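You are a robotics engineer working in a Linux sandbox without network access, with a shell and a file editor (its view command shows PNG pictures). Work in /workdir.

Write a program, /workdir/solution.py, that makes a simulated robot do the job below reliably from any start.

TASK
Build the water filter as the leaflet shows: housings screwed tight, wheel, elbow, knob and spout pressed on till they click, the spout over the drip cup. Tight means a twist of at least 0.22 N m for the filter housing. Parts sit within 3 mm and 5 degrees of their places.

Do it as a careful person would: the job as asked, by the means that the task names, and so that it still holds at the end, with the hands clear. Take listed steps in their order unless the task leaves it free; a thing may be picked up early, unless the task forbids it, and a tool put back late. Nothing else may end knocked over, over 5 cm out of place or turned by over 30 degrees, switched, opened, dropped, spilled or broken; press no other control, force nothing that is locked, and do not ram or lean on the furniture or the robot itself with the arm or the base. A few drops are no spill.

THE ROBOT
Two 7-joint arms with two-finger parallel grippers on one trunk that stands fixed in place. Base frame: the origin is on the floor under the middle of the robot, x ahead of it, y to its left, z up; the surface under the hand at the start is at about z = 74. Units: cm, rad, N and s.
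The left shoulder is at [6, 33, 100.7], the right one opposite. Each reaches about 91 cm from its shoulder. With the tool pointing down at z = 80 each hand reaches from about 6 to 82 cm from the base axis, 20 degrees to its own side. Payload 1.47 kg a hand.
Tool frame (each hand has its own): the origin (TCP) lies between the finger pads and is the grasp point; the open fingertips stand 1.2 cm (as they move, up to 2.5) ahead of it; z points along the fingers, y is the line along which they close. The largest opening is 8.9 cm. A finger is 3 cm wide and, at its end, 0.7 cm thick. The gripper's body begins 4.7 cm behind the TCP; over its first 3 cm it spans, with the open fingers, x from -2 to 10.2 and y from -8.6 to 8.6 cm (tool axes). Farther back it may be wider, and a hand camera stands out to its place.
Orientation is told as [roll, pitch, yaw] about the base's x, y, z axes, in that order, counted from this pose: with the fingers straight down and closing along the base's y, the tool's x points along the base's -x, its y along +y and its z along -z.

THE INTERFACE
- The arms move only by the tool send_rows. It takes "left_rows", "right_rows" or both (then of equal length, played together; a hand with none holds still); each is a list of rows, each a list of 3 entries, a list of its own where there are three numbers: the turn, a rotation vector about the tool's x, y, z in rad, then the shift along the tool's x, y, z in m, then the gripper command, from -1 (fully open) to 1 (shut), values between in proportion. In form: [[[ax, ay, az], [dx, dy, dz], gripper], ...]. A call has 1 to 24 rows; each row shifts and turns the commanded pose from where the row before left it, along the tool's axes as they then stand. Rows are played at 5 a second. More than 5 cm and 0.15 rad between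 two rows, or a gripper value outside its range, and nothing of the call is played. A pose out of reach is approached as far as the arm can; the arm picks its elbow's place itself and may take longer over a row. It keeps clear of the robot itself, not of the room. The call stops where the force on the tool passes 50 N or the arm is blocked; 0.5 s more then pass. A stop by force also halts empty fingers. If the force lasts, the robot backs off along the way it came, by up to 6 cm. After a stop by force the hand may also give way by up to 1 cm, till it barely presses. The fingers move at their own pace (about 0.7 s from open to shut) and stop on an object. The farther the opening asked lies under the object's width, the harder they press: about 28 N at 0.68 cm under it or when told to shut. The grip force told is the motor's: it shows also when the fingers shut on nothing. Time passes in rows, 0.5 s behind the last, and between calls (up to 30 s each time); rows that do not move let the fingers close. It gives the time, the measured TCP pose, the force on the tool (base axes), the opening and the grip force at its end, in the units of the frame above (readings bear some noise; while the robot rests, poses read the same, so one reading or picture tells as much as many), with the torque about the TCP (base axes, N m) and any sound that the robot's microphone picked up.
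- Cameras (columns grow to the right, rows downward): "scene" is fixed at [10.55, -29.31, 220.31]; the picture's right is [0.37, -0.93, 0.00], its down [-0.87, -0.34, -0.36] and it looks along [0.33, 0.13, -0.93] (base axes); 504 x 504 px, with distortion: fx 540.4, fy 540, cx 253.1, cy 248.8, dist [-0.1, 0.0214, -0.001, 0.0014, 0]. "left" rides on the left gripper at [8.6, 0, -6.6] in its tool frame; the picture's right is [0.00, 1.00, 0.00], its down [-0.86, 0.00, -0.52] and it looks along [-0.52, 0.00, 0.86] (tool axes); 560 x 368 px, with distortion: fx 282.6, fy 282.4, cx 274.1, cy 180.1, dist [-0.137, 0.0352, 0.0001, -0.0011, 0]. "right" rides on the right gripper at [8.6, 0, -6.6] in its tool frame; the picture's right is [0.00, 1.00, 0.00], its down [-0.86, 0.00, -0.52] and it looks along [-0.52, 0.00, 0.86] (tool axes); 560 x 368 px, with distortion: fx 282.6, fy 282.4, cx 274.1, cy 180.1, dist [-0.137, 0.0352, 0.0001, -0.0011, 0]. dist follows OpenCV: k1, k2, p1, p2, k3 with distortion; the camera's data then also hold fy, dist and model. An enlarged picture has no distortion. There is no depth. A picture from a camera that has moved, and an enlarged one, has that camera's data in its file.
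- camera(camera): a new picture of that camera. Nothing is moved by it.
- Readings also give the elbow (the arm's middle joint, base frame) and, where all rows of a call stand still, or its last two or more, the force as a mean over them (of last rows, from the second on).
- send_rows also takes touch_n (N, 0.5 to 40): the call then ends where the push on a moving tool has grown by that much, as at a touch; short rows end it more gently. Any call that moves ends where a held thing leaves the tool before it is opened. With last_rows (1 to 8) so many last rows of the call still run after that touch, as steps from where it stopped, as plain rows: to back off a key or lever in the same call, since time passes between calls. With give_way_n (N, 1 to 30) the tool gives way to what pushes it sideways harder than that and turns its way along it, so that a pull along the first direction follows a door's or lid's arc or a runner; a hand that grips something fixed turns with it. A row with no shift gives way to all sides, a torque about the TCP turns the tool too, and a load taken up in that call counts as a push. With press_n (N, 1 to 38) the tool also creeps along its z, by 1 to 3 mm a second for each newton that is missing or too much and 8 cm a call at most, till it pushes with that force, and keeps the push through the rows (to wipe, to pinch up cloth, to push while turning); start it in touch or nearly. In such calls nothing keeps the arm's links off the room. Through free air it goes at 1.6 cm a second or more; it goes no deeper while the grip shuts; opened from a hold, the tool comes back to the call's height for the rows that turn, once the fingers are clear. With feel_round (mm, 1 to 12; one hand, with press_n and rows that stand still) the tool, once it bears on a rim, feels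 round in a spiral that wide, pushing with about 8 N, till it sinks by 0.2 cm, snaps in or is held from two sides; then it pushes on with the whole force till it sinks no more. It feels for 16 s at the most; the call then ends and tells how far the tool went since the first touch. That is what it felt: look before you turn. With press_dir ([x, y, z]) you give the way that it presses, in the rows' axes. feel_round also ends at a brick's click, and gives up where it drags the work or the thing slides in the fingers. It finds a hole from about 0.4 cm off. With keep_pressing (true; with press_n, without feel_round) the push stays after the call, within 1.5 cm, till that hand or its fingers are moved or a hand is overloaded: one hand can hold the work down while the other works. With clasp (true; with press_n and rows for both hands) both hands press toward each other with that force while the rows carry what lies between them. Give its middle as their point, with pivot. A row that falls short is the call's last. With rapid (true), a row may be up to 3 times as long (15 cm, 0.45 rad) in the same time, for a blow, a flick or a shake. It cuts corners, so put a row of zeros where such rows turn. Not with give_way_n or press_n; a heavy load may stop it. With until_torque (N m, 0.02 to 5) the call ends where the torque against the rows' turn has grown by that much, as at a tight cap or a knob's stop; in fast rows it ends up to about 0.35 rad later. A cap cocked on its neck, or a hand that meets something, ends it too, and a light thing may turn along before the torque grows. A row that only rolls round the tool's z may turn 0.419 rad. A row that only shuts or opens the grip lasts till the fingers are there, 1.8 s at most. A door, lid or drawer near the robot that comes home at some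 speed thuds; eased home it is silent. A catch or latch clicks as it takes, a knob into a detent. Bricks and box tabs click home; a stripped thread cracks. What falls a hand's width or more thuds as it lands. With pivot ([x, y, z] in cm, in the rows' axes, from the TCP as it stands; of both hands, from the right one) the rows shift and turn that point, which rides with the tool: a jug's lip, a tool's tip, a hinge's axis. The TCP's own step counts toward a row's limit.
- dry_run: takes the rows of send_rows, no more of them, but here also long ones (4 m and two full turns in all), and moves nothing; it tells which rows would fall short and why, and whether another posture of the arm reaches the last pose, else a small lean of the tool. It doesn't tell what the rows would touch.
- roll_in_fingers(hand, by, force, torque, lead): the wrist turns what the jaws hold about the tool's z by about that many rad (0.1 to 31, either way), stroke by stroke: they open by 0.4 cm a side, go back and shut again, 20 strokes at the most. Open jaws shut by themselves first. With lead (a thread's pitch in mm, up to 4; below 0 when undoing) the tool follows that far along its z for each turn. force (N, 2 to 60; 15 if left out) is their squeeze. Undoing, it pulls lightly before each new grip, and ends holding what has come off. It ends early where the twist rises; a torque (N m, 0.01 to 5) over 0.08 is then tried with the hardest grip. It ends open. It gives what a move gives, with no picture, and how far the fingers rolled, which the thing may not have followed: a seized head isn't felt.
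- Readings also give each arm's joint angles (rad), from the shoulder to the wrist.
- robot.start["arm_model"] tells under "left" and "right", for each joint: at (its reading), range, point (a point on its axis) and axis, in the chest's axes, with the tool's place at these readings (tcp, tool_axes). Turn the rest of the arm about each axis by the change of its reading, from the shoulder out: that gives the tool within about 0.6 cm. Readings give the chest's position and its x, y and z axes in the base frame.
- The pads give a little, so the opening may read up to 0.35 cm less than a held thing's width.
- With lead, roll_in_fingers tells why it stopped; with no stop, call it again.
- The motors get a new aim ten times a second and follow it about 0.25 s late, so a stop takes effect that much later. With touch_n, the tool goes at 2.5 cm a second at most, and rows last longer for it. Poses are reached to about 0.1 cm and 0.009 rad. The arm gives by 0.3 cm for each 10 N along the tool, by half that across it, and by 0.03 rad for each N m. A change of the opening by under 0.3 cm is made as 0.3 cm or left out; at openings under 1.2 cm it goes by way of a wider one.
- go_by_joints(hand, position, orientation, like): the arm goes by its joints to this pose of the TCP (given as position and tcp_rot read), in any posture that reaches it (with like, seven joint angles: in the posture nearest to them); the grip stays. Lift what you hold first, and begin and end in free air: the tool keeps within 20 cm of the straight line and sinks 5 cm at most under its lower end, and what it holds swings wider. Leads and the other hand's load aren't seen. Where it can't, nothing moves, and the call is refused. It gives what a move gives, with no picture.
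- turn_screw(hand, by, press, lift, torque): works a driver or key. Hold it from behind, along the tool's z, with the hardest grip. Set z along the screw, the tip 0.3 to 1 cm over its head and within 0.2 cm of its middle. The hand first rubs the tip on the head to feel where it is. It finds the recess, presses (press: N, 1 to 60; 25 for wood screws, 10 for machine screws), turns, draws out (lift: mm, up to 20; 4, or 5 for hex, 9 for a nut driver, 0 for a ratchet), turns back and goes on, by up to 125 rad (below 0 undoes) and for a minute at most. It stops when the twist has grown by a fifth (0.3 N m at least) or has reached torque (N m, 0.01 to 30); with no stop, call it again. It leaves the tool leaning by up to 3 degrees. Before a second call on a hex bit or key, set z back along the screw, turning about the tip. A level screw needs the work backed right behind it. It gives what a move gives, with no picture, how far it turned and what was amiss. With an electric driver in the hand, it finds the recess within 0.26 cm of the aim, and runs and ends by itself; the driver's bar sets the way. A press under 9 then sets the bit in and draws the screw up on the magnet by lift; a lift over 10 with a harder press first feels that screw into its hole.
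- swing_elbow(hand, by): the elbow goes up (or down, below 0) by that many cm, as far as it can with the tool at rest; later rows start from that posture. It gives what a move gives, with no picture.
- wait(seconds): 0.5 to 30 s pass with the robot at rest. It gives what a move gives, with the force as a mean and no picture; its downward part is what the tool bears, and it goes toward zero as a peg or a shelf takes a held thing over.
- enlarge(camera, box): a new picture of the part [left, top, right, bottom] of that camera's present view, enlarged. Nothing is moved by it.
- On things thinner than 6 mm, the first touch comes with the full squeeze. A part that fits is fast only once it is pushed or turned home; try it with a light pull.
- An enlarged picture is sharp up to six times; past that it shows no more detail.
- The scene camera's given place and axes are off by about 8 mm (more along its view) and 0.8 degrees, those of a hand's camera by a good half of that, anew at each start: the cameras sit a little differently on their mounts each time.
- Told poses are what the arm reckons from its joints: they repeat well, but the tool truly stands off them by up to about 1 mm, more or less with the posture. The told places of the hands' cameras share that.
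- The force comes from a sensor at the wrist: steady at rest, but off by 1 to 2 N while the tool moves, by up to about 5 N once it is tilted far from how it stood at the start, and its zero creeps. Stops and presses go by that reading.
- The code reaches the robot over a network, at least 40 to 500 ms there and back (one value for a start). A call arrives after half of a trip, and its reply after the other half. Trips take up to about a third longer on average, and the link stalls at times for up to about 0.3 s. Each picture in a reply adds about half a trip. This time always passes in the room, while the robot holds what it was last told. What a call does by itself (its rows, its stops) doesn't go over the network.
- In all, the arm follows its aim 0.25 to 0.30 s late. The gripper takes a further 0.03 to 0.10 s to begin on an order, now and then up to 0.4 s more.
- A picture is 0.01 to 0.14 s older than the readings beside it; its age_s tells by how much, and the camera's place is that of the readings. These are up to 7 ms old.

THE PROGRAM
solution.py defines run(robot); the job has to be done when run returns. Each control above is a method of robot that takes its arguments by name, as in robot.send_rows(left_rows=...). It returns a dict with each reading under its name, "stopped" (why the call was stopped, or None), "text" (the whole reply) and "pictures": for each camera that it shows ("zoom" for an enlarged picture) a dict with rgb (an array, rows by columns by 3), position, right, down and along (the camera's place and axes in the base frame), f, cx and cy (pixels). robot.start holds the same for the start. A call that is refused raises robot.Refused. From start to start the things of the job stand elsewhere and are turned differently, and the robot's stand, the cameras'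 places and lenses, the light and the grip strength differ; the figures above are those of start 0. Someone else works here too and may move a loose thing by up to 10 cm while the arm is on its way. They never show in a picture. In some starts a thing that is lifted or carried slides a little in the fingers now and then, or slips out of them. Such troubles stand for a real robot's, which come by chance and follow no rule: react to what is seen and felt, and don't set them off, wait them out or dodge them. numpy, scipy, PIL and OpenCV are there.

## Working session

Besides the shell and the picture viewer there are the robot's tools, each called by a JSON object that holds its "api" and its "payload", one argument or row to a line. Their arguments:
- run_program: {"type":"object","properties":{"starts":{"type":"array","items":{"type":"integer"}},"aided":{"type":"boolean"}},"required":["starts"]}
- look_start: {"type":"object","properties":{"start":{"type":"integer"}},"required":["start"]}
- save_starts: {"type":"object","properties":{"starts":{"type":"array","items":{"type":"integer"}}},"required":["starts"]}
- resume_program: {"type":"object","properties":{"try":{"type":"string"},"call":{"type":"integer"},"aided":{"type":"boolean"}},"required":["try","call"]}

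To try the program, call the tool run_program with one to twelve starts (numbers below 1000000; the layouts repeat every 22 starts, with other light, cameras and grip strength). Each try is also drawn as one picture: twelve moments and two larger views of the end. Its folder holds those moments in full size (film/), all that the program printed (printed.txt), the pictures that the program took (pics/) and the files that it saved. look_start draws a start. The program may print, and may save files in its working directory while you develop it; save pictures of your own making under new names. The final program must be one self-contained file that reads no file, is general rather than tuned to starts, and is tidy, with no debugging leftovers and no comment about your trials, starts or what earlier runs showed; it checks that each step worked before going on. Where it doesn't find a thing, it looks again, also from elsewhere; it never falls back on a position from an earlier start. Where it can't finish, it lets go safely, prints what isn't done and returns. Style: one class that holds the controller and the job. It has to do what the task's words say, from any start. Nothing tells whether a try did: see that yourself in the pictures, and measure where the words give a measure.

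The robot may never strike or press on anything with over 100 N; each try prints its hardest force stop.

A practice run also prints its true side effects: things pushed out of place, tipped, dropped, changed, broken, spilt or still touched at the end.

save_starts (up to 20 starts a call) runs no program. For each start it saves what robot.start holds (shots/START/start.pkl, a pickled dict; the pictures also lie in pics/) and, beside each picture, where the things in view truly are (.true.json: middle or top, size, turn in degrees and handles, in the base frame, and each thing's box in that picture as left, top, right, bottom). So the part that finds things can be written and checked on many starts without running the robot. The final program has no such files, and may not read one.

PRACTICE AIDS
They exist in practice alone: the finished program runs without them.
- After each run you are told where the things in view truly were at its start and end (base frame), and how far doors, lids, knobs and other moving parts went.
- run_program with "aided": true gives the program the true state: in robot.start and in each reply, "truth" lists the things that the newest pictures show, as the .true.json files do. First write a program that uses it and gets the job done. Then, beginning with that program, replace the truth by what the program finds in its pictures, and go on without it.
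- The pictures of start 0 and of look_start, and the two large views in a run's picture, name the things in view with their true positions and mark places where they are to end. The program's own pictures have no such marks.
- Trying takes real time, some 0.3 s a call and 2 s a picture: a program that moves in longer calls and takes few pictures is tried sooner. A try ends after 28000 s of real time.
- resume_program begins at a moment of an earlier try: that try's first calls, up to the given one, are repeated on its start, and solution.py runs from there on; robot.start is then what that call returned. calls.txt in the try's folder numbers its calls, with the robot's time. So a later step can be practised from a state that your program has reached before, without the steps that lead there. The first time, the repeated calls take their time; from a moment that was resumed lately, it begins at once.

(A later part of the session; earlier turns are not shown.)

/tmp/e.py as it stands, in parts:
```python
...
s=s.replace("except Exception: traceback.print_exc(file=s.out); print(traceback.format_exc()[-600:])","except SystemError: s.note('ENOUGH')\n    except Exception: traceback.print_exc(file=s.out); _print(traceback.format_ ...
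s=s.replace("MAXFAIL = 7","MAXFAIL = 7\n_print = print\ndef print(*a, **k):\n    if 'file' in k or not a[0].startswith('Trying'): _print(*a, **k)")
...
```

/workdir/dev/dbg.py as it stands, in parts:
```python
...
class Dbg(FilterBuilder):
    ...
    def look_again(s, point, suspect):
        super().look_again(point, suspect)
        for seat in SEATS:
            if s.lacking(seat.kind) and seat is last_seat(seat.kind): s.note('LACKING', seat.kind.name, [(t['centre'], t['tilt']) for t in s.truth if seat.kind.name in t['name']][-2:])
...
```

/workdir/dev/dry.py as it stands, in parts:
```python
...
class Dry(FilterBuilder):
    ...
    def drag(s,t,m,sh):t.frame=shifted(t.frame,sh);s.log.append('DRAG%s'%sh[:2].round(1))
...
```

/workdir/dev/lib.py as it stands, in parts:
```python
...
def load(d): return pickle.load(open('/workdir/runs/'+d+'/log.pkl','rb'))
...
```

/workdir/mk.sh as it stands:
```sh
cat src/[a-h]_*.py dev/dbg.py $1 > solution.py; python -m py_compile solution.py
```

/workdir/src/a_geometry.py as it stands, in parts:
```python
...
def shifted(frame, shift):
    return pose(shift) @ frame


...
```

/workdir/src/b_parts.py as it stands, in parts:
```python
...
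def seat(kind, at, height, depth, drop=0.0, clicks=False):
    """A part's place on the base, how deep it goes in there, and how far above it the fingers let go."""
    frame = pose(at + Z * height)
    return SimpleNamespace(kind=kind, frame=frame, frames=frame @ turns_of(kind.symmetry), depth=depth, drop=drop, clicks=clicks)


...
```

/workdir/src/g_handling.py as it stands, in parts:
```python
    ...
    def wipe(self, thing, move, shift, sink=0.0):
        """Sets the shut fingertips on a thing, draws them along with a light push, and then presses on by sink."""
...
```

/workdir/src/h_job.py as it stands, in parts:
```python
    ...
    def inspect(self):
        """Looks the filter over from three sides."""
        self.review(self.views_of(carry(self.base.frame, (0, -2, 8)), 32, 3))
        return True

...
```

```bash
cd /workdir && cat src/f_finding.py src/g_handling.py
```

```text
    def among_others(self, views, thing=None):
        """The views, told what may hide this thing in them."""
        for view in views:
            view.blockers = [(other.kind.shape, other.frame) for other in self.others(thing)]
        return views

    def views_of(self, point, distance, count=2, hands=HANDS):
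        views = []
        for _ in range(count):
            views.append(self.look_at(point, distance, hands, views))
        return views

    def look_round(self, earlier=()):
        """Views that cover the table, unlike the earlier ones."""
        views = []
        for hand, spots in (("right", ((46, -30), (82, -32), (80, -30), (56, -4))),
                            ("left", ((56, 4), (80, 30), (82, 32), (46, 28)))):
            for spot in spots:
                near = [view for view in views[-1:] if spot[0] > 70] + list(earlier[len(views):len(views) + 1])
                views.append(self.look_at(np.array([*spot, TABLE]), 42, [hand], near))
        for _ in range(3):
            unseen = (np.abs(MAP - [64, -6]) < [34, 52]).all(-1)
            for view in views:
                pixels, steepness = from_above(view, 0)
                unseen &= (sample(view.clear, pixels) == 0) | (steepness < 0.55)
            unseen = cv2.GaussianBlur(np.float32(unseen), (0, 0), 4 / MAP_CELL)
            if unseen.max() > 0.2:
                spot = MAP[np.unravel_index(unseen.argmax(), MAP_SIZE)].clip((40, -44), (88, 40))
                views.append(self.look_at(np.array([*spot, TABLE]), 40, earlier=views))
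        return views

    def loose(self, kind=None):
        """The known parts that are not built in; all, or those of a kind."""
        return [thing for thing in self.things if thing.kind is (kind or thing.kind) and thing.kind.grasps]

    def open_seats(self):
        return [seat for seat in SEATS if not among(seat, self.filled)]

    def set_filled(self, seats):
        self.filled, self.base.kind = seats, built(seats)

    def lacking(self, kind):
        return sum(seat.kind is kind for seat in self.open_seats()) - len(self.loose(kind))

    def in_doubt(self):
        return any(self.lacking(seat.kind) for seat in SEATS) or any(thing.score < SURE for thing in self.loose())

    def accept(self, found):
        """Adds the best of these finds, as far as parts are lacking."""
        for thing in sorted(found, key=lambda thing: -thing.score):
            if self.lacking(thing.kind) and not overlaps(thing, self.loose()):
                self.things.append(thing)

    def search(self, views, within=True):
        """Adds those of the lacking parts that the views show for sure, and returns all likely finds."""
        likely = []
        for group in SEARCH_ORDER:
            wanted = [kind for kind in group if self.lacking(kind)]
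            maps_at = colour_maps(views, self.things, self.room) if wanted else None
            for kind in wanted:
                taken = footprints([thing for thing in self.things if thing.kind is not STAND], 0.4)
                allowed = (self.room == 0) & (MAP[..., 0] > 28) & within & (~taken | (kind is SPOUT))
                found = find(self.among_others(views), maps_at, kind, self.lacking(kind), allowed)
                self.note("found", kind.name, *['(%.1f %.1f %.1f) up %.1f s %.2f' % (*t.frame[:3, 3], t.frame[2, 2], t.score) for t in found[:4]])
                self.accept(thing for thing in found if thing.score > SURE)
                likely += found
        return likely

    def confirm(self):
        """Has a closer look at the parts that were not seen for sure."""
        doubtful = [thing for thing in self.loose() if thing.score < SURE]
        looks = [(self.views_of(middle_of(thing), 26), footprints([thing], 4)) for thing in doubtful]
        self.things = self.others(*doubtful)
        self.accept([thing for views, within in looks for thing in self.search(views, within)])

    def find_base(self, views):
        """Finds the base in the views; where they do not show it, more are added from elsewhere."""
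        kind = built(self.filled)
        self.things = self.others(self.base)
        for _ in range(3):
            found = find(self.among_others(views), colour_maps(views, [], self.room), kind, 1, self.room == 0)
            if found:
                self.base = found[0]
                self.things.append(self.base)
                return
            views += self.look_round(views)
        raise Failure("the base is not to be seen")

    def calibrate(self, views, distance):
        """Adds two views of the base for each hand, and fits the base and the cameras' places on the hands to all."""
        middle = carry(self.base.frame, STAGES[1] + 4 * Z)
        for hand in sorted(HANDS, key=lambda hand: hand != self.hand):
            views += self.views_of(middle, distance, 2, [hand])
        for reach in (0.8, 0.3, 0.15):
            self.base.frame = fit_edges(self.among_others(views, self.base), BASE.shape, self.base.frame,
                                        freedoms_of([X, Y], [Z * 0.03]), reach, 0.4, list(self.lenses.values()))[0]
        self.note("lenses", *[lens.error * [1, 1, 1, 20, 20, 20] for lens in self.lenses.values()])

    def survey(self):
        """Finds the room, the kit and the true places of the cameras on the hands."""
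        views = self.look_round()
        self.room = room_of(bare_table(views)[0])
        self.find_base(views)
        self.ground = TABLE + on_floor(np.maximum(self.room, 14))
        self.calibrate(views, 27)
        self.things += next_kit(self.among_others(views), self.room)
        self.accept(self.search(views))
        self.ground = ground_of(views, self.things, self.room)
        self.calibrate(views, 17)
        self.confirm()
        if self.in_doubt():
            views += self.look_round(views)
            self.review(views)
        for spout in self.loose(SPOUT):
            guess = shifted(spout.frame, Z * (TABLE - spout.frame[2, 3]))
            self.things.append(thing_at(STAND, settled(self.among_others(views), STAND, [guess], 0.5)[0]))
        self.ground = ground_of(views, self.things, self.room)

    def refit(self, thing, views, reach=0.4, loosely=False):
        """Fits a thing's place to new views, loosely its height and tilt too; tells if they allow that it is there."""
        shape, size = thing.kind.shape, thing.kind.shape.half.max()
        views = [view for view in self.among_others(views, thing) if len(visible_edges(view, shape, thing.frame, 0.3)[0]) > 8 + 2 * size]
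        if not views:
            return True
        turns = [] if is_round(thing.kind, thing.frame) else [Z * reach / size / 3]
        freedoms = freedoms_of([reach * X, reach * Y], turns)
        if loosely:
            freedoms = freedoms_of([0.1 * X, 0.1 * Y, reach * Z], [0.03 * X, 0.03 * Y, *turns])
        frame = fit_edges(views, shape, thing.frame, freedoms, reach, min(size ** 0.5 / 10, 0.25))[0]
        score = agreement(views, thing.kind, frame)
        self.note("refit", thing.kind.name, (frame - thing.frame)[:3, 3], round(score, 2))
        is_there = score > max(LIKELY, thing.score / 2)
        thing.frame, thing.score = (frame, max(score, thing.score)) if is_there else (thing.frame, 0.0)
        return is_there

    def expect(self, thing, view, **options):
        if not self.refit(thing, [view], **options):
            raise Failure(f"the {thing.kind.name} is not where it should be", thing)

    def check_placed(self, thing, frame):
        """Looks how a part sits that the hand has just left at this pose on the base."""
        view, on_base = self.picture(self.hand), inverse(self.base.frame) @ frame
        thing.frame, thing.flat, thing.score = frame, False, SURE
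        self.expect(self.base, view, reach=0.2)
        thing.frame = self.base.frame @ on_base
        if thing.kind is RING:
            views = self.among_others([view, self.look_at(frame[:3, 3], 22, [self.hand], [view])], thing)
            hanging = thing.frame @ turns_of(6) @ pose(0.6 * Z, turn(0.25 * X))
            thing.frame, thing.score = best_fit(views, RING, [thing.frame, *hanging])
            if thing.score < SURE:
                raise Failure("the sealing ring is not where it should be", thing)
        else:
            self.expect(thing, view, loosely=True)
        self.note("PLACED", thing.kind.name, (inverse(self.base.frame) @ thing.frame)[:3, 3], "tilt", np.degrees(angle_between(thing.frame[:3, 2], Z)).round(1),
                  "yaw", np.degrees(heading((inverse(self.base.frame) @ thing.frame)[:, 0])).round(1), round(thing.score, 2))

    def shows_in_seat(self, seat, views):
        """How well the views bear out a part in this seat; None where they cannot tell."""
        frame = self.base.frame @ seat.frame
        for view in views:
            view.blockers = [(BASE.shape, self.base.frame), *((thing.kind.shape, thing.frame) for thing in self.loose()),
                             *((other.kind.shape, self.base.frame @ other.frame) for other in self.filled if other is not seat)]
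        showing = [view for view in views if unblocked(view, carry(frame, seat.kind.shape.skin[:60])).mean() > 0.4]
        if showing:
            frame = fit_edges(showing, seat.kind.shape, frame, freedoms_of(0.1 * np.eye(3)), 0.2)[0]
            return agreement(showing, seat.kind, frame)
        return None

    def check_seats(self, views):
        """Counts a seat as open again where its part has gone, and notes lacking parts that have landed in their seats."""
        kept = []
        for seat in self.filled[::-1]:
            is_covered = any(np.linalg.norm((other.frame - seat.frame)[:2, 3]) < 1 for other in kept)
            score = None if is_covered else self.shows_in_seat(seat, views)
            if score is not None: self.note("SEATS", seat.kind.name, round(score, 2))
            if score is None or score > 0.22:
                kept.insert(0, seat)
        self.set_filled(kept)
        for seat in self.open_seats():
            score = self.lacking(seat.kind) and self.shows_in_seat(seat, views)
            if score and score > SURE:
                frame = self.base.frame @ seat.frame
                self.accept([thing_at(seat.kind, *best_fit(views, seat.kind, [frame, shifted(frame, 0.6 * Z)]), flat=False)])

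    def search_fallen(self, views, point):
        """Adds the lacking parts that lie round the point, in whatever way."""
        for seat in self.open_seats():
            if self.lacking(seat.kind):
                heights = relief_of(np.full_like(self.ground, TABLE), self.things)[..., 0]
                thing = find_fallen(self.among_others(views), seat.kind, heights, point, 14)
                self.note("FALLEN", thing.kind.name, middle_of(thing), "tilt", np.degrees(angle_between(thing.frame[:3, 2], Z)).round(), round(thing.score, 2))
                if thing.score > SURE:
                    self.accept([laid_flat(thing)])

    def review(self, views, point=None):
        """Checks what is known against the views, and searches anew for all parts in doubt."""
        for thing in [self.base, *self.loose()]:
            points = carry(thing.frame, thing.kind.shape.skin[:30])
            showing = [view for view in self.among_others(views, thing) if unblocked(view, points).mean() > 0.6]
            if showing:
                self.refit(thing, best_views(showing, thing.frame, thing.kind), loosely=not thing.flat)
            if self.base.score == 0:
                self.find_base(views)
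        doubtful = [thing for thing in self.loose() if thing.score < SURE]
        self.things = self.others(*doubtful)
        if point is not None:
            self.search_fallen(views, point)
        self.check_seats(views)
        self.accept(self.search(views) + [thing for thing in doubtful if thing.score > 0])
        self.confirm()

    def look_again(self, point, suspect):
        """Brings what is known up to date: round the point, then on the whole table and along the base."""
        views = self.views_of(point * (1, 1, 0) + Z * (TABLE + 3), 31, 3)
        if suspect is not self.base:
            self.things = self.others(suspect)
        self.review(views, point)
        if self.in_doubt():
            self.review(self.look_round(views))
        for along in (-10, 10):
            if self.in_doubt():
                point = carry(self.base.frame, (along, 0, 3))
                self.review(self.views_of(point, 31, 4), point)

    def note(self, *words):
        pass

    # ------------------------------------------------------------ handling

    def holding(self):
        """Whether the fingers still stand on the load."""
        return abs(self.gap(self.hand) - self.load.grasp.width) < 0.45

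    def load_frame(self):
        return self.tool(self.hand) @ self.load.in_hand

    def refit_load(self, view):
        """Fits the load's pose in the fingers to a new view."""
        load, (x, y, z) = self.load, view.tool[:3, :3].T
        self.among_others([view], load)
        fits = []
        for play in (1, 6):
            freedoms = freedoms_of([0.3 * x, 0.03 * y, 0.06 * play * Z], [0.015 * play * y, 0.01 * play * x, 0.01 * play * z])
            frame = fit_edges([view], load.kind.shape, load.frame, freedoms, 0.2 + 0.1 * play, 0.12)[0]
            fits.append((agreement([view], load.kind, frame), frame))
            self.note("load", (frame - load.frame)[:3, 3] @ view.tool[:3, :3], turn_vector(frame[:3, :3] @ load.frame[:3, :3].T) @ view.tool[:3, :3], round(fits[-1][0], 2))
        score, frame = fits[int(fits[1][0] > fits[0][0] + 0.04)]
        if not self.holding():
            raise Failure(f"the {load.kind.name} left the fingers")
        load.frame, load.in_hand = frame, inverse(view.tool) @ frame

    def roomy_opening(self, thing, tool, width, plays):
        """The widest of these openings for which the fingers have room beside a thing."""
        relief, openings = self.relief(thing), np.minimum(width + np.array(plays), WIDEST).round(1)
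        costs = [crowding(relief, carry(tool, hand_points(opening)), (BLOCKED, 1, 0, 0)) for opening in openings]
        costs = np.array(costs) - 0.5 * np.array(plays)
        return openings[costs.argmin() if costs.min() < BLOCKED / 2 else -1]

    def take(self, move):
        """Grips a thing where a last look from above it shows it to be."""
        thing, hand, grasp = move.thing, move.hand, move.grasp
        self.note("TAKE", thing.kind.name, hand, "cost", round(move.cost, 1), "lean", round(np.degrees(grasp.lean)), "w", grasp.width, thing.frame[:3, 3])
        thing.frame, tool = move.frame, move.frame @ grasp.tool
        self.set_opening(hand, self.roomy_opening(thing, tool, grasp.width, (2.4, 2.0, 1.6, 1.3, 1.0)))
        self.travel(hand, move.joints, raised(tool, HOVER))
        self.expect(thing, self.picture(hand))
        self.glide(hand, raised(thing.frame @ grasp.tool, 3.5), touch_n=12)
        if self.state["stopped"] or self.glide(hand, thing.frame @ grasp.tool, 0.6, touch_n=6):
            raise Failure(f"the fingers met something on their way to the {thing.kind.name}", thing)
        self.set_opening(hand, 0)
        thing.hand, thing.grasp, thing.in_hand, self.load = hand, grasp, inverse(self.tool(hand)) @ thing.frame, thing
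        thing.in_hand[1, 3] = inverse(grasp.tool)[1, 3]
        if not self.holding():
            raise Failure(f"the fingers did not close on the {thing.kind.name}")

    def wipe(self, thing, move, shift, sink=0.0):
        """Sets the shut fingertips on a thing, draws them along with a light push, and then presses on by sink."""
        hand, tool, seen_at = move.hand, move.frame @ move.grasp.tool, middle_of(thing)
        self.set_opening(hand, 4)
        self.travel(hand, move.joints)
        self.expect(thing, self.picture(hand))
        tool = shifted(tool, middle_of(thing) - seen_at)
        self.set_opening(hand, 0)
        self.glide(hand, shifted(tool, 1.5 * Z), touch_n=8)
        self.glide(hand, shifted(tool, -0.7 * Z), 0.15, touch_n=2)
        self.glide(hand, shifted(self.tool(hand), shift), 0.25, press_n=3, press_dir=(-Z @ tool[:3, :3]).tolist())
        if sink:
            self.glide(hand, shifted(self.tool(hand), -sink * Z), 0.2, touch_n=5)
            self.note("height of ring", (self.tool(hand) - tool)[:3, 3])
        self.glide(hand, shifted(self.tool(hand), HOVER * Z), touch_n=8)
        self.set_opening(hand, 5)

    def lift(self, rise):
        if self.glide(self.hand, shifted(self.tool(self.hand), Z * rise), 1.5, touch_n=15) or not self.holding():
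            raise Failure(f"the {self.load.kind.name} did not come up")

    def bring_over(self, goals, rise):
        """Carries the load to above the handiest of the goals, which it returns."""
        load = self.load
        grasp = SimpleNamespace(tool=inverse(load.in_hand), width=load.grasp.width)
        costs, ends, joints = reach_for(self.arms[load.hand], self.relief(), shifted(goals, 0.25 * Z), [grasp], (0, 0.7), rise)
        if costs[0] >= BLOCKED:
            raise Failure(f"the {load.kind.name} cannot be brought to its place")
        self.travel(load.hand, joints[0])
        return goals[ends[0]]

    def move_load(self, frame, step=2.5, **options):
        return self.glide(self.hand, frame @ inverse(self.load.in_hand), step, **options)

    def lower(self, goal, beyond, force=5):
        """Lowers the load to the goal and on, till it touches; tells how far above the goal it is then."""
        self.move_load(shifted(goal, -Z * beyond), 0.2, touch_n=force)
        if not self.holding():
            raise Failure(f"the {self.load.kind.name} left the fingers")
        self.note("height", (self.load_frame() - goal)[:3, 3])
        return (self.load_frame() - goal)[2, 3]

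    def let_go(self):
        load, tool = self.load, self.tool(self.hand)
        load.frame, self.load = self.load_frame(), None
        plays = (0.5,) if load.kind is RING else (2.4, 1.6, 1.0, 0.7)
        self.set_opening(self.hand, self.roomy_opening(load, tool, load.grasp.width, plays))
        if self.glide(self.hand, raised(tool, HOVER), 1.5, touch_n=6):
            raise Failure(f"the fingers caught on the {load.kind.name}", load)

    def set_down(self, goals, depth=0.0):
        """Puts the load down at one of the goals, away from the base."""
        load = self.load
        goal = self.bring_over(goals, depth + 3)
        self.refit_load(self.picture(self.hand))
        self.move_load(shifted(goal, Z * (depth + 0.8)), touch_n=8)
        if self.state["stopped"] or self.lower(goal, 0.8) > 0.6:
            raise Failure(f"something is in the way of the {load.kind.name}")
        self.let_go()
        load.frame, load.flat, load.score = goal, True, SURE
        self.expect(load, self.picture(self.hand))

    def insert(self, seat):
        """Lowers the load into its seat, aiming by what the hand's camera shows of both."""
        goal = self.bring_over(goals_at(self.base, seat), seat.depth + 2.5)
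        on_base = inverse(self.base.frame) @ goal
        for _ in range(3):
            for _ in range(2):
                view = self.picture(self.hand)
                self.expect(self.base, view, reach=0.3)
                self.refit_load(view)
                goal = self.base.frame @ on_base
                self.note("off", (goal - self.load.frame)[:3, 3])
                self.move_load(shifted(goal, Z * (seat.depth + 0.4)), 1.0, touch_n=8)
            height = self.lower(goal, 0.0 if seat.kind is RING else 0.6)
            if height > 0.3 + 0.2 * seat.clicks and seat.kind is not RING:
                down = -Z @ self.tool(self.hand)[:3, :3]
                self.send(self.hand, [STILL] * 3, press_n=8, feel_round=3, press_dir=down.tolist())
                height = (self.load_frame() - goal)[2, 3]
                self.note("height", height)
            if height < 0.5 + 0.2 * seat.clicks:
                return goal
            self.lift(seat.depth + 1.5 - height)
        raise Failure(f"the {seat.kind.name} does not go into its place")

    def press_ring_down(self, ring, seat):
        """Wipes a ring's high side off the collar that it hangs on."""
        frame = self.base.frame @ seat.frame
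        out = unit(-ring.frame[:3, 2] * (1, 1, 0))
        move = best_move(self.arms, thing_at(STRIP, pose(frame[:3, 3] + 2.6 * out + 2 * Z, axes_along(Z, out))), self.relief(ring))
        if move is None:
            raise Failure("no hand can press the sealing ring down")
        self.wipe(ring, move, 0.6 * out, 1.6)
        self.check_placed(ring, frame)

    def press_home(self, seat):
        """Pushes the load on, harder and harder, till it clicks."""
        down = (-Z @ self.tool(self.hand)[:3, :3]).tolist()
        for force in (16, 22, 28, 36):
            if not among(seat, self.fast):
                self.send(self.hand, [STILL] * 5, press_n=force, press_dir=down)
        if not among(seat, self.fast):
            raise Failure(f"the {seat.kind.name} did not click")

    def screw_tight(self, housing, seat):
        move = best_move(self.arms, housing, self.relief(housing), most_lean=0.01)
        if move is None:
            raise Failure("the housing cannot be gripped from above")
        self.take(move)
        for _ in range(3):
            if self.call("roll_in_fingers", hand=self.hand, by=31, torque=TIGHT, lead=1.8):
                break
        if "torque asked" in (self.state["stopped"] or ""):
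            self.fast.append(seat)
        self.let_go()
        self.check_placed(housing, self.base.frame @ seat.frame)
```

```bash
cd /workdir && cat src/h_job.py dev/dbg.py dev/dry.py dev/dry.sh dev/b.sh dev/o.sh
```

```text
    # ------------------------------------------------------------ the job

    def move_to_seat(self, thing, seat, relief):
        """The best move of a thing to its seat, or of a lying elbow to its perch; or None."""
        if thing.kind is ELBOW and not is_upright(thing.frame):
            seat = self.perch
        move = best_move(self.arms, thing, relief, shifted(goals_at(self.base, seat), 0.25 * Z), relief, seat.depth + 2.5)
        return move and SimpleNamespace(**vars(move), seat=seat)

    def choose_perch(self):
        """The ways to stand the elbow in the bar's empty socket, so that it can be gripped anew from above."""
        inlet, perch = last_seat(ELBOW), seat(ELBOW, STAGES[1], 14.15, 1.27)
        relief, frames = self.relief_before(inlet, []), perch.frame @ turns_of(24)
        moves = [self.move_to_seat(thing_at(ELBOW, self.base.frame @ frame), inlet, relief) for frame in frames]
        costs = np.array([move.cost if move else BLOCKED for move in moves])
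        perch.frames = frames[costs < costs.min() + 2]
        return perch

    def relief_before(self, seat, things):
        """The relief with these things, and the filter as it will stand when the seat's turn comes."""
        before = SEATS[:[other is seat for other in SEATS].index(True)]
        return relief_of(self.ground, [thing_at(built(before), self.base.frame), *things])

    def shift_aside(self, thing, seat):
        """Moves a thing to a free spot, best one from where a hand can take it to its seat. Tells if it could."""
        relief, later = self.relief(thing), self.relief_before(seat, self.others(thing, self.base))
        if best_move(self.arms, thing, relief) is None:
            return False
        options = []
        for rest in thing.kind.rests:
            for rank, goals in enumerate(free_places(later, thing.kind, rest, 6)):
                if options and min(cost for cost, _, _ in options) < 4 + 0.5 * rank:
                    break
                for some in [goals] if is_round(thing.kind, rest) else [goals[first::6] for first in range(min(len(goals), 6))]:
                    move = best_move(self.arms, thing, relief, shifted(some, 0.25 * Z), relief, 3)
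                    if move:
                        onward = self.move_to_seat(thing_at(thing.kind, shifted(move.goal, -0.25 * Z)), seat, later)
                        options.append((move.cost + 0.5 * rank + (onward.cost if onward else 30), move, some))
        if not options:
            return False
        cost, move, goals = min(options, key=lambda option: option[0])
        self.note("STAGE", thing.kind.name, round(cost, 1), move.goal[:3, 3])
        self.take(move)
        self.lift(HOVER)
        self.set_down(goals if is_round(thing.kind, move.goal) else shifted(move.goal[None], -0.25 * Z))
        return True

    def swing_spout_clear(self, spout, blocked):
        """Sets the spout in its stand so that the blocked thing can be reached. Tells if it could."""
        stands = [thing for thing in self.things if thing.kind is STAND]
        relief, options = self.relief(spout), []
        for stand, hole, turned in product(stands, (0, -15.2), turns_of(24)):
            goal = stand.frame @ pose((0, hole, 0.9)) @ turned
            points = carry(goal, SPOUT.shape.skin[SPOUT.shape.skin[:, 2] > 2.5])
            if crowding(relief, points, (0, 0, 1, 0)):
                continue
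            there = thing_at(SPOUT, goal)
            pick = best_move(self.arms, blocked, relief_of(self.ground, [*self.others(spout, blocked), there]))
            move = pick and best_move(self.arms, spout, relief, shifted(goal[None], 0.25 * Z), relief, 4.5)
            if move:
                to_base = distance_to(BASE.shape, carry(inverse(self.base.frame), points) * (1, 1, 0)).min()
                options.append((pick.cost + move.cost + 0.5 * max(8 - to_base, 0), move, goal))
        if not options:
            return False
        cost, move, goal = min(options, key=lambda option: option[0])
        self.note("PARK", round(cost, 1), goal[:3, 3])
        self.take(move)
        self.lift(HOVER)
        self.set_down(goal[None], 1.5)
        return True

    def clear_way_to(self, blocked):
        """Moves away a part that keeps the hands from the blocked one. Tells if it could."""
        def distance(other):
            return distance_to(other.kind.shape, carry(inverse(other.frame), [middle_of(blocked)]))[0]

        near = sorted((other for other in self.loose() if other is not blocked and distance(other) < 30), key=distance)
        if best_move(self.arms, blocked, self.relief(blocked)):
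            return False
        for count, other in enumerate(near):
            if best_move(self.arms, blocked, self.relief(blocked, *near[:count + 1])):
                if other.kind is SPOUT:
                    return self.swing_spout_clear(other, blocked)
                return self.shift_aside(other, last_seat(other.kind)) or self.clear_way_to(other)
        return False

    def draw_clear(self, thing):
        """Draws a thing out of a tight spot with the fingertips on top of it. Tells if it could."""
        relief, points, options = self.relief(thing), carry(thing.frame, thing.kind.shape.skin), []
        for way, distance in product(turns_of(12)[:, :3, 0], (2.5, 4.5)):
            shift = way * distance
            if any(crowding(relief, points + share * shift + 0.3 * Z, (1, 0, 0, 0)) for share in (0.5, 1)):
                continue
            both_ends = np.maximum(relief, np.roll(relief, -np.round(shift[:2] / FLOOR_CELL).astype(int), (0, 1)))
            move = best_move(self.arms, spot_on(thing), both_ends)
            pick = move and best_move(self.arms, thing_at(thing.kind, shifted(thing.frame, shift)), relief)
            if pick:
                options.append((move.cost + pick.cost + distance / 2, move, shift))
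        if options:
            cost, move, shift = min(options, key=lambda option: option[0])
            self.note("DRAW", thing.kind.name, round(cost, 1), shift)
            self.wipe(thing, move, shift)
            thing.frame = shifted(thing.frame, shift)
            self.look_again(middle_of(thing), thing)
        return bool(options)

    def bring_in_reach(self, thing, seat):
        if not (self.clear_way_to(thing) or self.shift_aside(thing, seat)
                or self.clear_way_to(spot_on(thing)) or self.draw_clear(thing)):
            raise Failure(f"no hand can get at the {thing.kind.name}")

    def fetch_early(self):
        """Moves the parts out that the growing filter would shut in."""
        for thing in self.loose():
            seat = last_seat(thing.kind)
            fixed = self.others(self.base, *self.loose())
            now = best_move(self.arms, thing, relief_of(self.ground, [self.base, *fixed]))
            later = best_move(self.arms, thing, self.relief_before(seat, fixed))
            if now and (later is None or later.cost > now.cost + 4):
                self.bring_in_reach(thing, seat)
                return False
        return True

    def misfit(self, thing, seat):
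        """How far a part shows from its seat, in units of what a picture can tell."""
        local, middle = inverse(self.base.frame @ seat.frame) @ thing.frame, thing.kind.middle
        yaw = np.abs(np.angle(np.exp(1j * heading(local[:, 0]) * thing.kind.symmetry))) / thing.kind.symmetry
        return max(np.linalg.norm(carry(local, middle) - middle) / 0.55, angle_between(local[:3, 2], Z) / 0.14,
                   yaw / 0.1 * (thing.kind.symmetry <= 2))

    def put_in(self, move):
        thing, seat = move.thing, move.seat
        self.take(move)
        self.fast = [other for other in self.fast if other is not seat]
        self.lift(HOVER)
        goal = self.insert(seat)
        if seat.clicks:
            self.press_home(seat)
        self.let_go()
        self.check_placed(thing, goal if thing.kind is HOUSING else shifted(goal, -Z * seat.drop))

    def fetch(self, candidates, seat):
        """Puts one of the candidates into the seat, or else makes that easier."""
        move = cheapest(self.move_to_seat(thing, seat, self.relief(thing)) for thing in candidates)
        if move:
            self.put_in(move)
        elif not self.clear_way_to(thing_at(seat.kind, shifted(goals_at(self.base, seat)[0], 0.25 * Z))):
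            pick = cheapest(best_move(self.arms, thing, self.relief(thing)) for thing in candidates)
            self.bring_in_reach(pick.thing if pick else candidates[0], seat)

    def advance(self):
        """Takes one step toward filling the first open seat; tells if it is filled."""
        seat = self.open_seats()[0]
        if not self.loose(seat.kind):
            raise Failure(f"a {seat.kind.name} is missing")
        thing = min(self.loose(seat.kind), key=lambda thing: self.misfit(thing, seat))
        misfit = self.misfit(thing, seat)
        if misfit < 1 and (among(seat, self.fast) or not seat.clicks and seat.kind is not HOUSING):
            self.things = self.others(thing)
            self.set_filled([*self.filled, seat])
            self.note("SEATED", seat.kind.name)
            return True
        offset = np.linalg.norm((middle_of(thing) - carry(self.base.frame, seat.frame[:3, 3]))[:2])
        if misfit < 2 and seat.kind is HOUSING:
            self.screw_tight(thing, seat)
        elif offset < 0.6 and misfit < 3.5 and seat.kind is RING:
            self.press_ring_down(thing, seat)
        else:
            self.fetch([thing] if misfit < 6 else self.loose(seat.kind), seat)
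        return False

    def free_hand(self):
        """Puts down what the working hand holds and takes it clear."""
        load, hand = self.load, self.hand
        if load is not None and self.holding():
            self.glide(hand, shifted(self.tool(hand), Z * 4), 1.5, touch_n=15)
            relief = self.relief()
            try:
                self.set_down(np.vstack([goals for rest in load.kind.rests for goals in free_places(relief, load.kind, rest, 4)]))
            except Failure:
                if self.load is not None:
                    self.glide(hand, shifted(self.tool(hand), Z * (TABLE - self.tool(hand)[2, 3])), 0.5, touch_n=5)
                    self.let_go()
            return
        if load is not None:
            self.things, self.load = self.others(load), None
            self.set_opening(hand, max(self.gap(hand), load.grasp.width) + 0.8)
        self.glide(hand, raised(self.tool(hand), HOVER), 1.5, touch_n=15)

    def inspect(self):
        """Looks the filter over from three sides."""
        self.review(self.views_of(carry(self.base.frame, (0, -2, 8)), 32, 3))
        return True

    def persist(self, step):
        """Repeats a step till it tells that it is done, and sets right what went wrong on the way."""
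        failure, point = None, None
        for _ in range(12):
            try:
                if point is not None:
                    self.free_hand()
                    self.look_again(point, failure.suspect)
                    point = None
                if step():
                    return
            except Failure as trouble:
                print(f"Trying again: {trouble}.")
                self.note("FAILURE", trouble)
                failure, point = trouble, self.tool(self.hand)[:3, 3]
        raise failure or Failure("a part cannot be brought to its place")

    def build(self):
        self.survey()
        self.perch = self.choose_perch()
        self.note("SURVEYED")
        self.persist(self.fetch_early)
        self.fill_seats()

    def fill_seats(self):
        for _ in range(2 * len(SEATS)):
            if self.open_seats():
                self.persist(self.advance)
                if not self.open_seats():
                    self.persist(self.inspect)

    def withdraw(self):
        """Lets go of all and folds both arms back, as far as that can be."""
        with suppress(Failure):
            if self.load is not None:
                self.free_hand()
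        for hand in sorted(HANDS, key=lambda hand: hand != self.hand):
            with suppress(Failure):
                self.follow(hand, parked(self.joints(hand)), None)

    def work(self):
        try:
            self.build()
        except Failure as failure:
            print(f"Giving up: {failure}.")
        self.withdraw()
        if self.open_seats():
            print("Not in place:", ", ".join(seat.kind.name for seat in self.open_seats()) + ".")
        else:
            print("The water filter is built.")


def run(robot):
    FilterBuilder(robot).work()


MAXFAIL = 7
_print = print
def print(*a, **k):
    if 'file' in k or not a[0].startswith('Trying'): _print(*a, **k)
import pickle, time, sys, json, traceback
np.set_printoptions(precision=2, suppress=True, linewidth=200)
class Dbg(FilterBuilder):
    def __init__(s, robot):
        s.out = open('out.txt', 'w', buffering=1); s.pics = []; s.n = 0; s.truth = []; s.t0 = time.time()
        s.resumed = robot.start['t'] > 1
        if s.resumed:
            old = pickle.load(open('/workdir/shots/0/start.pkl', 'rb'))
            class R:
                start = old
            super().__init__(R); s.robot, s.state = robot, robot.start
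        else: super().__init__(robot)
        if s.resumed: s.restore()
        s.keep(robot.start)
    def checkpoint(s, tag):
        import os, copy
        os.makedirs('/workdir/ck', exist_ok=True)
        d = {k: v for k, v in vars(s).items() if k not in ('robot', 'state', 'out', 'pics', 't0', 'resumed', 'fails')}
        class P(pickle.Pickler):
            def persistent_id(p, o):
                for k, v in globals().items():
                    if k.isupper() and v is o and isinstance(o, SimpleNamespace): return k
                if o is s.base.kind: return 'None'
                for i, v in enumerate(SEATS):
                    if v is o: return 'SEATS[%d]' % i
        import gzip
        with gzip.open('/workdir/ck/%s.gz' % s.key(), 'wb', 1) as f: P(f).dump(d)
        s.note('CHECKPOINT', tag, 'call', s.n, 't', s.state['t'], '/workdir/ck/%s.gz' % s.key())
    def key(s): return '_'.join('%.0f' % v for v in (*s.state['left_position'], *s.state['right_position'])) + '_%.0f' % s.state['t']
    def restore(s):
        import gzip, glob
        class U(pickle.Unpickler):
            def persistent_load(p, k): return eval(k)
        here = np.array(s.key().split('_'), float)
        f = min(glob.glob('/workdir/ck/*.gz'), key=lambda f: np.abs(np.array(f[12:-3].split('_'), float) - here).sum())
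        vars(s).update(U(gzip.open(f)).load()); s.base.kind = built(s.filled); s.note('restored', f, s.key())
    def true_local(s, name, near):
        if not s.truth: return
        b = [t for t in s.truth if 'filter base' in t['name']][-1]
        B = yawed((*b['centre'][:2], TABLE), np.radians(b['yaw'])) @ pose((0, 3.55, 0))
        for t in s.last_truth:
            if t['name'].endswith(name) and np.linalg.norm((carry(inverse(B), t['centre']) - near)[:2]) < 6: s.note('TRUE', carry(inverse(B), t['centre']), 'z', np.array(t['foot_top_z']) - 74, 'tilt', t['tilt'], 'yaw', (t['yaw'] - b['yaw']) % 360)
    def keep(s, r):
        if r.get('truth'): s.last_truth = r['truth']
        for t in r.get('truth') or []:
            s.truth = [o for o in s.truth if not (o['name'] == t['name'] and np.linalg.norm(np.subtract(o['centre'], t['centre'])) < 1)] + [t]
    def note(s, *w):
        print('   ', *w, file=s.out)
        if w[0] == 'FALLEN': s.note('TRUE', *[(t['centre'], t['tilt']) for t in s.truth if w[1] in t['name']][-3:])
        if w[0] == 'PLACED': s.true_local(w[1], w[2])
        if w[0] in ('SEATED', 'SURVEYED'): s.send('right', [STILL]); s.checkpoint(w[-1])
        if w[0] == 'FAILURE':
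            s.fails = getattr(s, 'fails', 0) + 1
            if s.fails > MAXFAIL: raise SystemError('enough')
    def call(s, control, **k):
        s.state.pop('truth', None)
        try: super().call(control, **k); r = s.state
        except Refusal as e:
            print('REFUSED', control, e, file=s.out); raise
        s.n += 1; s.keep(r)
        h = k.get('hand') or k.get('camera') or ('left' if 'left_rows' in k else 'right')
        if control in ('camera', 'enlarge'):
            p = r['pictures'][h if control == 'camera' else 'zoom']
            q = dict(p); q['rgb'] = cv2.imencode('.png', p['rgb'])[1]
            s.pics.append(dict(n=s.n, cam=h, pic=q, tool=s.tool(h) if h != 'scene' else None, gap=s.gap(h) if h != 'scene' else None, truth=r.get('truth'),
                               lens=dict(vars(s.lenses[h])) if h != 'scene' else None, things=[(t.kind.name, t.frame.copy()) for t in s.things] + [(q.kind.name, s.base.frame @ q.frame) for q in s.filled]))
            print(s.n, 'pic', len(s.pics) - 1, h, file=s.out)
        else:
            o = {a: b for a, b in k.items() if not a.endswith('rows') and a not in ('hand', 'position', 'orientation', 'like', 'press_dir')}
            extra = [l for l in r['text'].split('\n') if l and not l.startswith(('t:', 'left_', 'right_', 'chest', 'truth', 'stops so far')) and 'joints allow' not in l]
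            print(s.n, control[:4], h[0], o or '', 'p', np.array(r[h + '_position']), 'F', np.array(r[h + '_wrist_force']).round(1), 'M', np.array(r[h + '_moment']), 'g', r[h + '_finger_gap'], r[h + '_grip_force'], ' '.join(extra).replace('the force on the tool changed by as much as was asked','TOUCH').split('; the commanded pose')[0][:500], *[l for l in extra if l.startswith('heard')], file=s.out)
        return r['stopped']
    def build(s):
        if not s.resumed: return super().build()
        if not s.filled: s.persist(s.fetch_early)
        s.fill_seats()
    def look_again(s, point, suspect):
        super().look_again(point, suspect)
        for seat in SEATS:
            if s.lacking(seat.kind) and seat is last_seat(seat.kind): s.note('LACKING', seat.kind.name, [(t['centre'], t['tilt']) for t in s.truth if seat.kind.name in t['name']][-2:])
    def save(s):
        s.note('real %.0f s, cpu %.0f s, sim %.0f s' % (time.time() - s.t0, time.process_time(), s.state['t']))
        pickle.dump(dict(pics=s.pics, truth=s.truth), open('log.pkl', 'wb'))
def run(robot):
    s = Dbg(robot)
    try: main(s)
    except SystemError: s.note('ENOUGH')
    except Exception: traceback.print_exc(file=s.out); _print(traceback.format_exc()[-300:])
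    finally: s.save()
def main(s): s.work()
from off import *
def world(n,cls=FilterBuilder):
    class R: start=pickle.load(open('/workdir/shots/0/start.pkl','rb'))
    s=cls(R);d=pickle.load(open('/workdir/w/%d.pkl'%n,'rb'));s.ground,s.room=d['ground'],d['room']
    s.things=[thing_at([k for k in KINDS+[STAND,NEXT_KIT] if k.name==a][0],f,sc) for a,f,sc in d['things']];s.base=s.things[0];s.log=[]
    return s
class Dry(FilterBuilder):
    def take(s,m):
        s.m=m;s.load=m.thing;s.log.append('%s%s%.0f/%.0f'%(m.thing.kind.name.split()[-1][:4],m.hand[0].upper(),m.cost,np.degrees(m.grasp.lean)))
    def drag(s,t,m,sh):t.frame=shifted(t.frame,sh);s.log.append('DRAG%s'%sh[:2].round(1))
    def lift(s,r):pass
    def set_down(s,goals,depth=0):
        s.load.frame=goals[np.abs(goals-s.m.goal).sum((1,2)).argmin()];s.log[-1]+='>(%.0f,%.0f)'%tuple(s.load.frame[:2,3]);s.load=None
    def put_in(s,move):
        seat=move.seat
        s.take(move);s.load.frame=shifted(move.goal,-Z*(.25+seat.drop));s.load.fast=seat.clicks;s.load=None
        if move.cost<6 and seat.kind is not ELBOW and move.grasp.lean<.6:s.log.pop()
    def screw_tight(s,h,q):
        h.fast=True
        assert best_move(s.arms,h,s.relief(h),most_lean=.01)
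    def picture(s,h):pass
    def refit(s,*a):return True
    def persist(s,step,*a):
        for i in range(10):
            if step(*a):return
        raise Failure('loop')
    def survey(s):pass
if __name__=='__main__':
  for n in eval(sys.argv[1]):
    s=world(n,Dry);t=time.time()
    try:s.build()
    except Failure as e:s.log.append('FAIL %s'%e);show(s,'/workdir/v/f%d.png'%n)
    print(n,'%.0fs'%(time.time()-t),*s.log,flush=True)
export OMP_NUM_THREADS=1; cd /workdir/dev; (timeout 570 python dry.py "${1:-range(22,32)}" > /tmp/w1 2>&1 & timeout 570 python dry.py "${2:-range(32,42)}" > /tmp/w2 2>&1; wait); cat /tmp/w1 /tmp/w2
grep -e PLACED -e TRUE -e FALLEN -e ENOUGH -e LACKING -e SEATS -e ROUTE -e DRAW -e TAKE -e FAIL -e STAGE -e PARK -e height -e REFUSED -e Error -e real -e heard -e 'left the tool' /workdir/runs/$1*/out.txt | sed "s|.workdir.ck.*||" | sed 's/  */ /g;s/\[ /[/g' | cut -c1-${2:-200}
grep -v -e route -e 'go_b.*[0-9] *$' -e 'z \[1.2' -e '^[0-9]* send . .* g [0-9.]* [0-9.]* *$' -e '^[0-9]* pic' -e '    found' -e SEATED /workdir/runs/$1*/out.txt | sed "s|.workdir.ck.*||" | sed 's/  */ /g;s/\[ /[/g' | cut -c1-${2:-220}
```

```bash
cd /workdir && python - <<'E'
import re
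p='dev/dry.py';t=open(p).read()
t=t.replace("s.m=m;s.load=m.thing;","s.m=m;s.load=m.thing;m.thing.frame=m.frame;")
t=t.replace("def drag(s,t,m,sh):t.frame=shifted(t.frame,sh);s.log","def look_again(s,*a):pass\n    def inspect(s):return True\n    def wipe(s,t,m,sh):s.log")
t=t.replace("s.load.fast=seat.clicks;","s.fast+=[seat]*seat.clicks;")
t=t.replace("h.fast=True","s.fast.append(q)")
open(p,'w').write(t)
E
sh mk.sh dev/x0.py; cat dev/off.py | head -20; sh dev/dry.sh
```

```text
import sys,os,glob,gzip,pickle
sys.path.insert(0,'/workdir/dev')
from lib import *
for f in ('e_robot','f_finding','g_handling','h_job'): pass
exec(compile(''.join(open(f).read() for f in sorted(glob.glob('/workdir/src/[e-h]_*.py'))),'cls','exec'))
def restore(run,tag=-1):
    d=glob.glob('/workdir/runs/'+run+'*')[-1];ls=[l for l in open(d+'/out.txt') if 'CHECKPOINT' in l]
    l=ls[tag] if isinstance(tag,int) else [l for l in ls if tag in l][-1]
    t=float(l.split(' t ')[1].split()[0]);fs=[f for f in glob.glob('/workdir/ck/*.gz') if abs(float(f[:-3].split('_')[-1])-t)<.51]
    f=l.split()[-1] if l.split()[-1].endswith('.gz') else max(fs,key=os.path.getmtime)
    class U(pickle.Unpickler):
        def persistent_load(p,k): return eval(k)
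    class R: start=pickle.load(open('/workdir/shots/0/start.pkl','rb'))
    s=FilterBuilder(R);vars(s).update(U(gzip.open(f)).load());s.base.kind=built(s.filled);s.note=print
    return s
def show(s,out='/workdir/v/a.png'):
    r=s.relief()[200:540,100:640,0][::-1,::-1]-74
    cv2.imwrite(out,cv2.resize(cv2.applyColorMap(np.uint8(np.sqrt(r.clip(0,25))*51),cv2.COLORMAP_TURBO),None,fx=1.6,fy=1.6,interpolation=0))
22 12s barL3/45>(39,4) cartL2/45 housL6/75 elboR5/75 elboL3/30 gridR2/30>(44,0)
23 20s barR2/15>(46,2) ringL0/0>(38,18) housL3/60 housL7/90 elboR3/90>(46,-1) elboR4/75 elboL2/15 wheeR6/90
24 27s barL2/30>(45,2) housL3/45 housL4/60 housL5/105>(37,-12) spouR1/15>(71,-28) elboR4/90>(45,0) elboR4/75 elboL2/15 gridR1/15>(44,0)
25 13s barR1/15>(45,4) housL4/60 housL4/60 elboR4/75 elboL2/15 gridR2/15>(44,0)
26 24s barL2/30>(54,3) spouR2/15>(71,-43) elboR9/90>(46,-1) elboR4/75 elboL2/15 wheeR11/30
27 18s housR3/45 housL4/90 housL6/75 spouR1/0>(71,-25) elboR6/45 elboR2/15 wheeR7/30
28 39s barL1/15>(39,-13) housL4/60 housL8/105>(50,3) spouR1/15>(71,-28) DRAG[ 3.9 -2.3] elboR3/90>(45,2) elboR5/75 elboL2/15 spouR0/0>(71,-28) spouR3/30>(71,-43) gridR1/15>(44,0) spouR10/15
29 16s barL2/30>(44,-1) ringL0/0>(52,11) cartL2/45 capR4/45 housL9/90 spouR2/15>(72,-42) elboR5/45 elboL2/15
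30 11s housL3/45 housL3/60 housL5/90 elboR4/90 elboL2/15 spouR1/15>(70,-28) cupR4/45
31 18s housL4/75 housL5/90 housL7/120>(39,3) elboR4/75 elboL2/15
32 15s capR5/60 housL3/60 housL6/90 elboR3/90 elboL5/0
33 13s housL3/45 housL3/45 housL6/120>(43,-5) elboL3/90 elboR2/15
34 23s spouR1/15>(72,-28) housL3/45 housL4/60 housL6/90 elboR3/105>(50,8) elboL3/90 elboL8/90 gridL4/30>(49,9)
35 22s barL2/15>(52,-0) housL3/45 housL7/90 elboR14/90>(46,6) elboL5/30 elboL2/15
36 25s barL2/15>(44,-0) knobL2/15>(52,0) capR4/45 housL7/75 elboR4/90>(46,1) elboL5/30 elboL2/15
37 26s elboR11/90>(43,-1) cartL3/45 housL3/60 housL3/60 housL5/90 elboR4/75 elboL2/15
38 25s barR1/0>(44,-1) housL6/90 elboR3/90>(46,1) elboL5/30 elboL3/15 spouR1/15>(71,-27) collR11/60 gridR3/30>(44,0)
39 17s housL4/90 housL9/90 housL6/105>(48,4) elboR4/75 elboL2/15 spouR1/15>(73,-33)
40 18s cartL3/45 capR9/60 housL3/45 housL9/90 DRAG[0.  2.5] elboR4/90>(46,-1) elboR4/75 elboL3/30
41 29s barL1/15>(46,-6) capR3/45 housL4/60 housL5/90 housL6/135>(48,7) spouR2/15>(71,-43) elboR6/90>(46,1) elboL5/30 elboL3/15 gridR1/15>(44,0)
```

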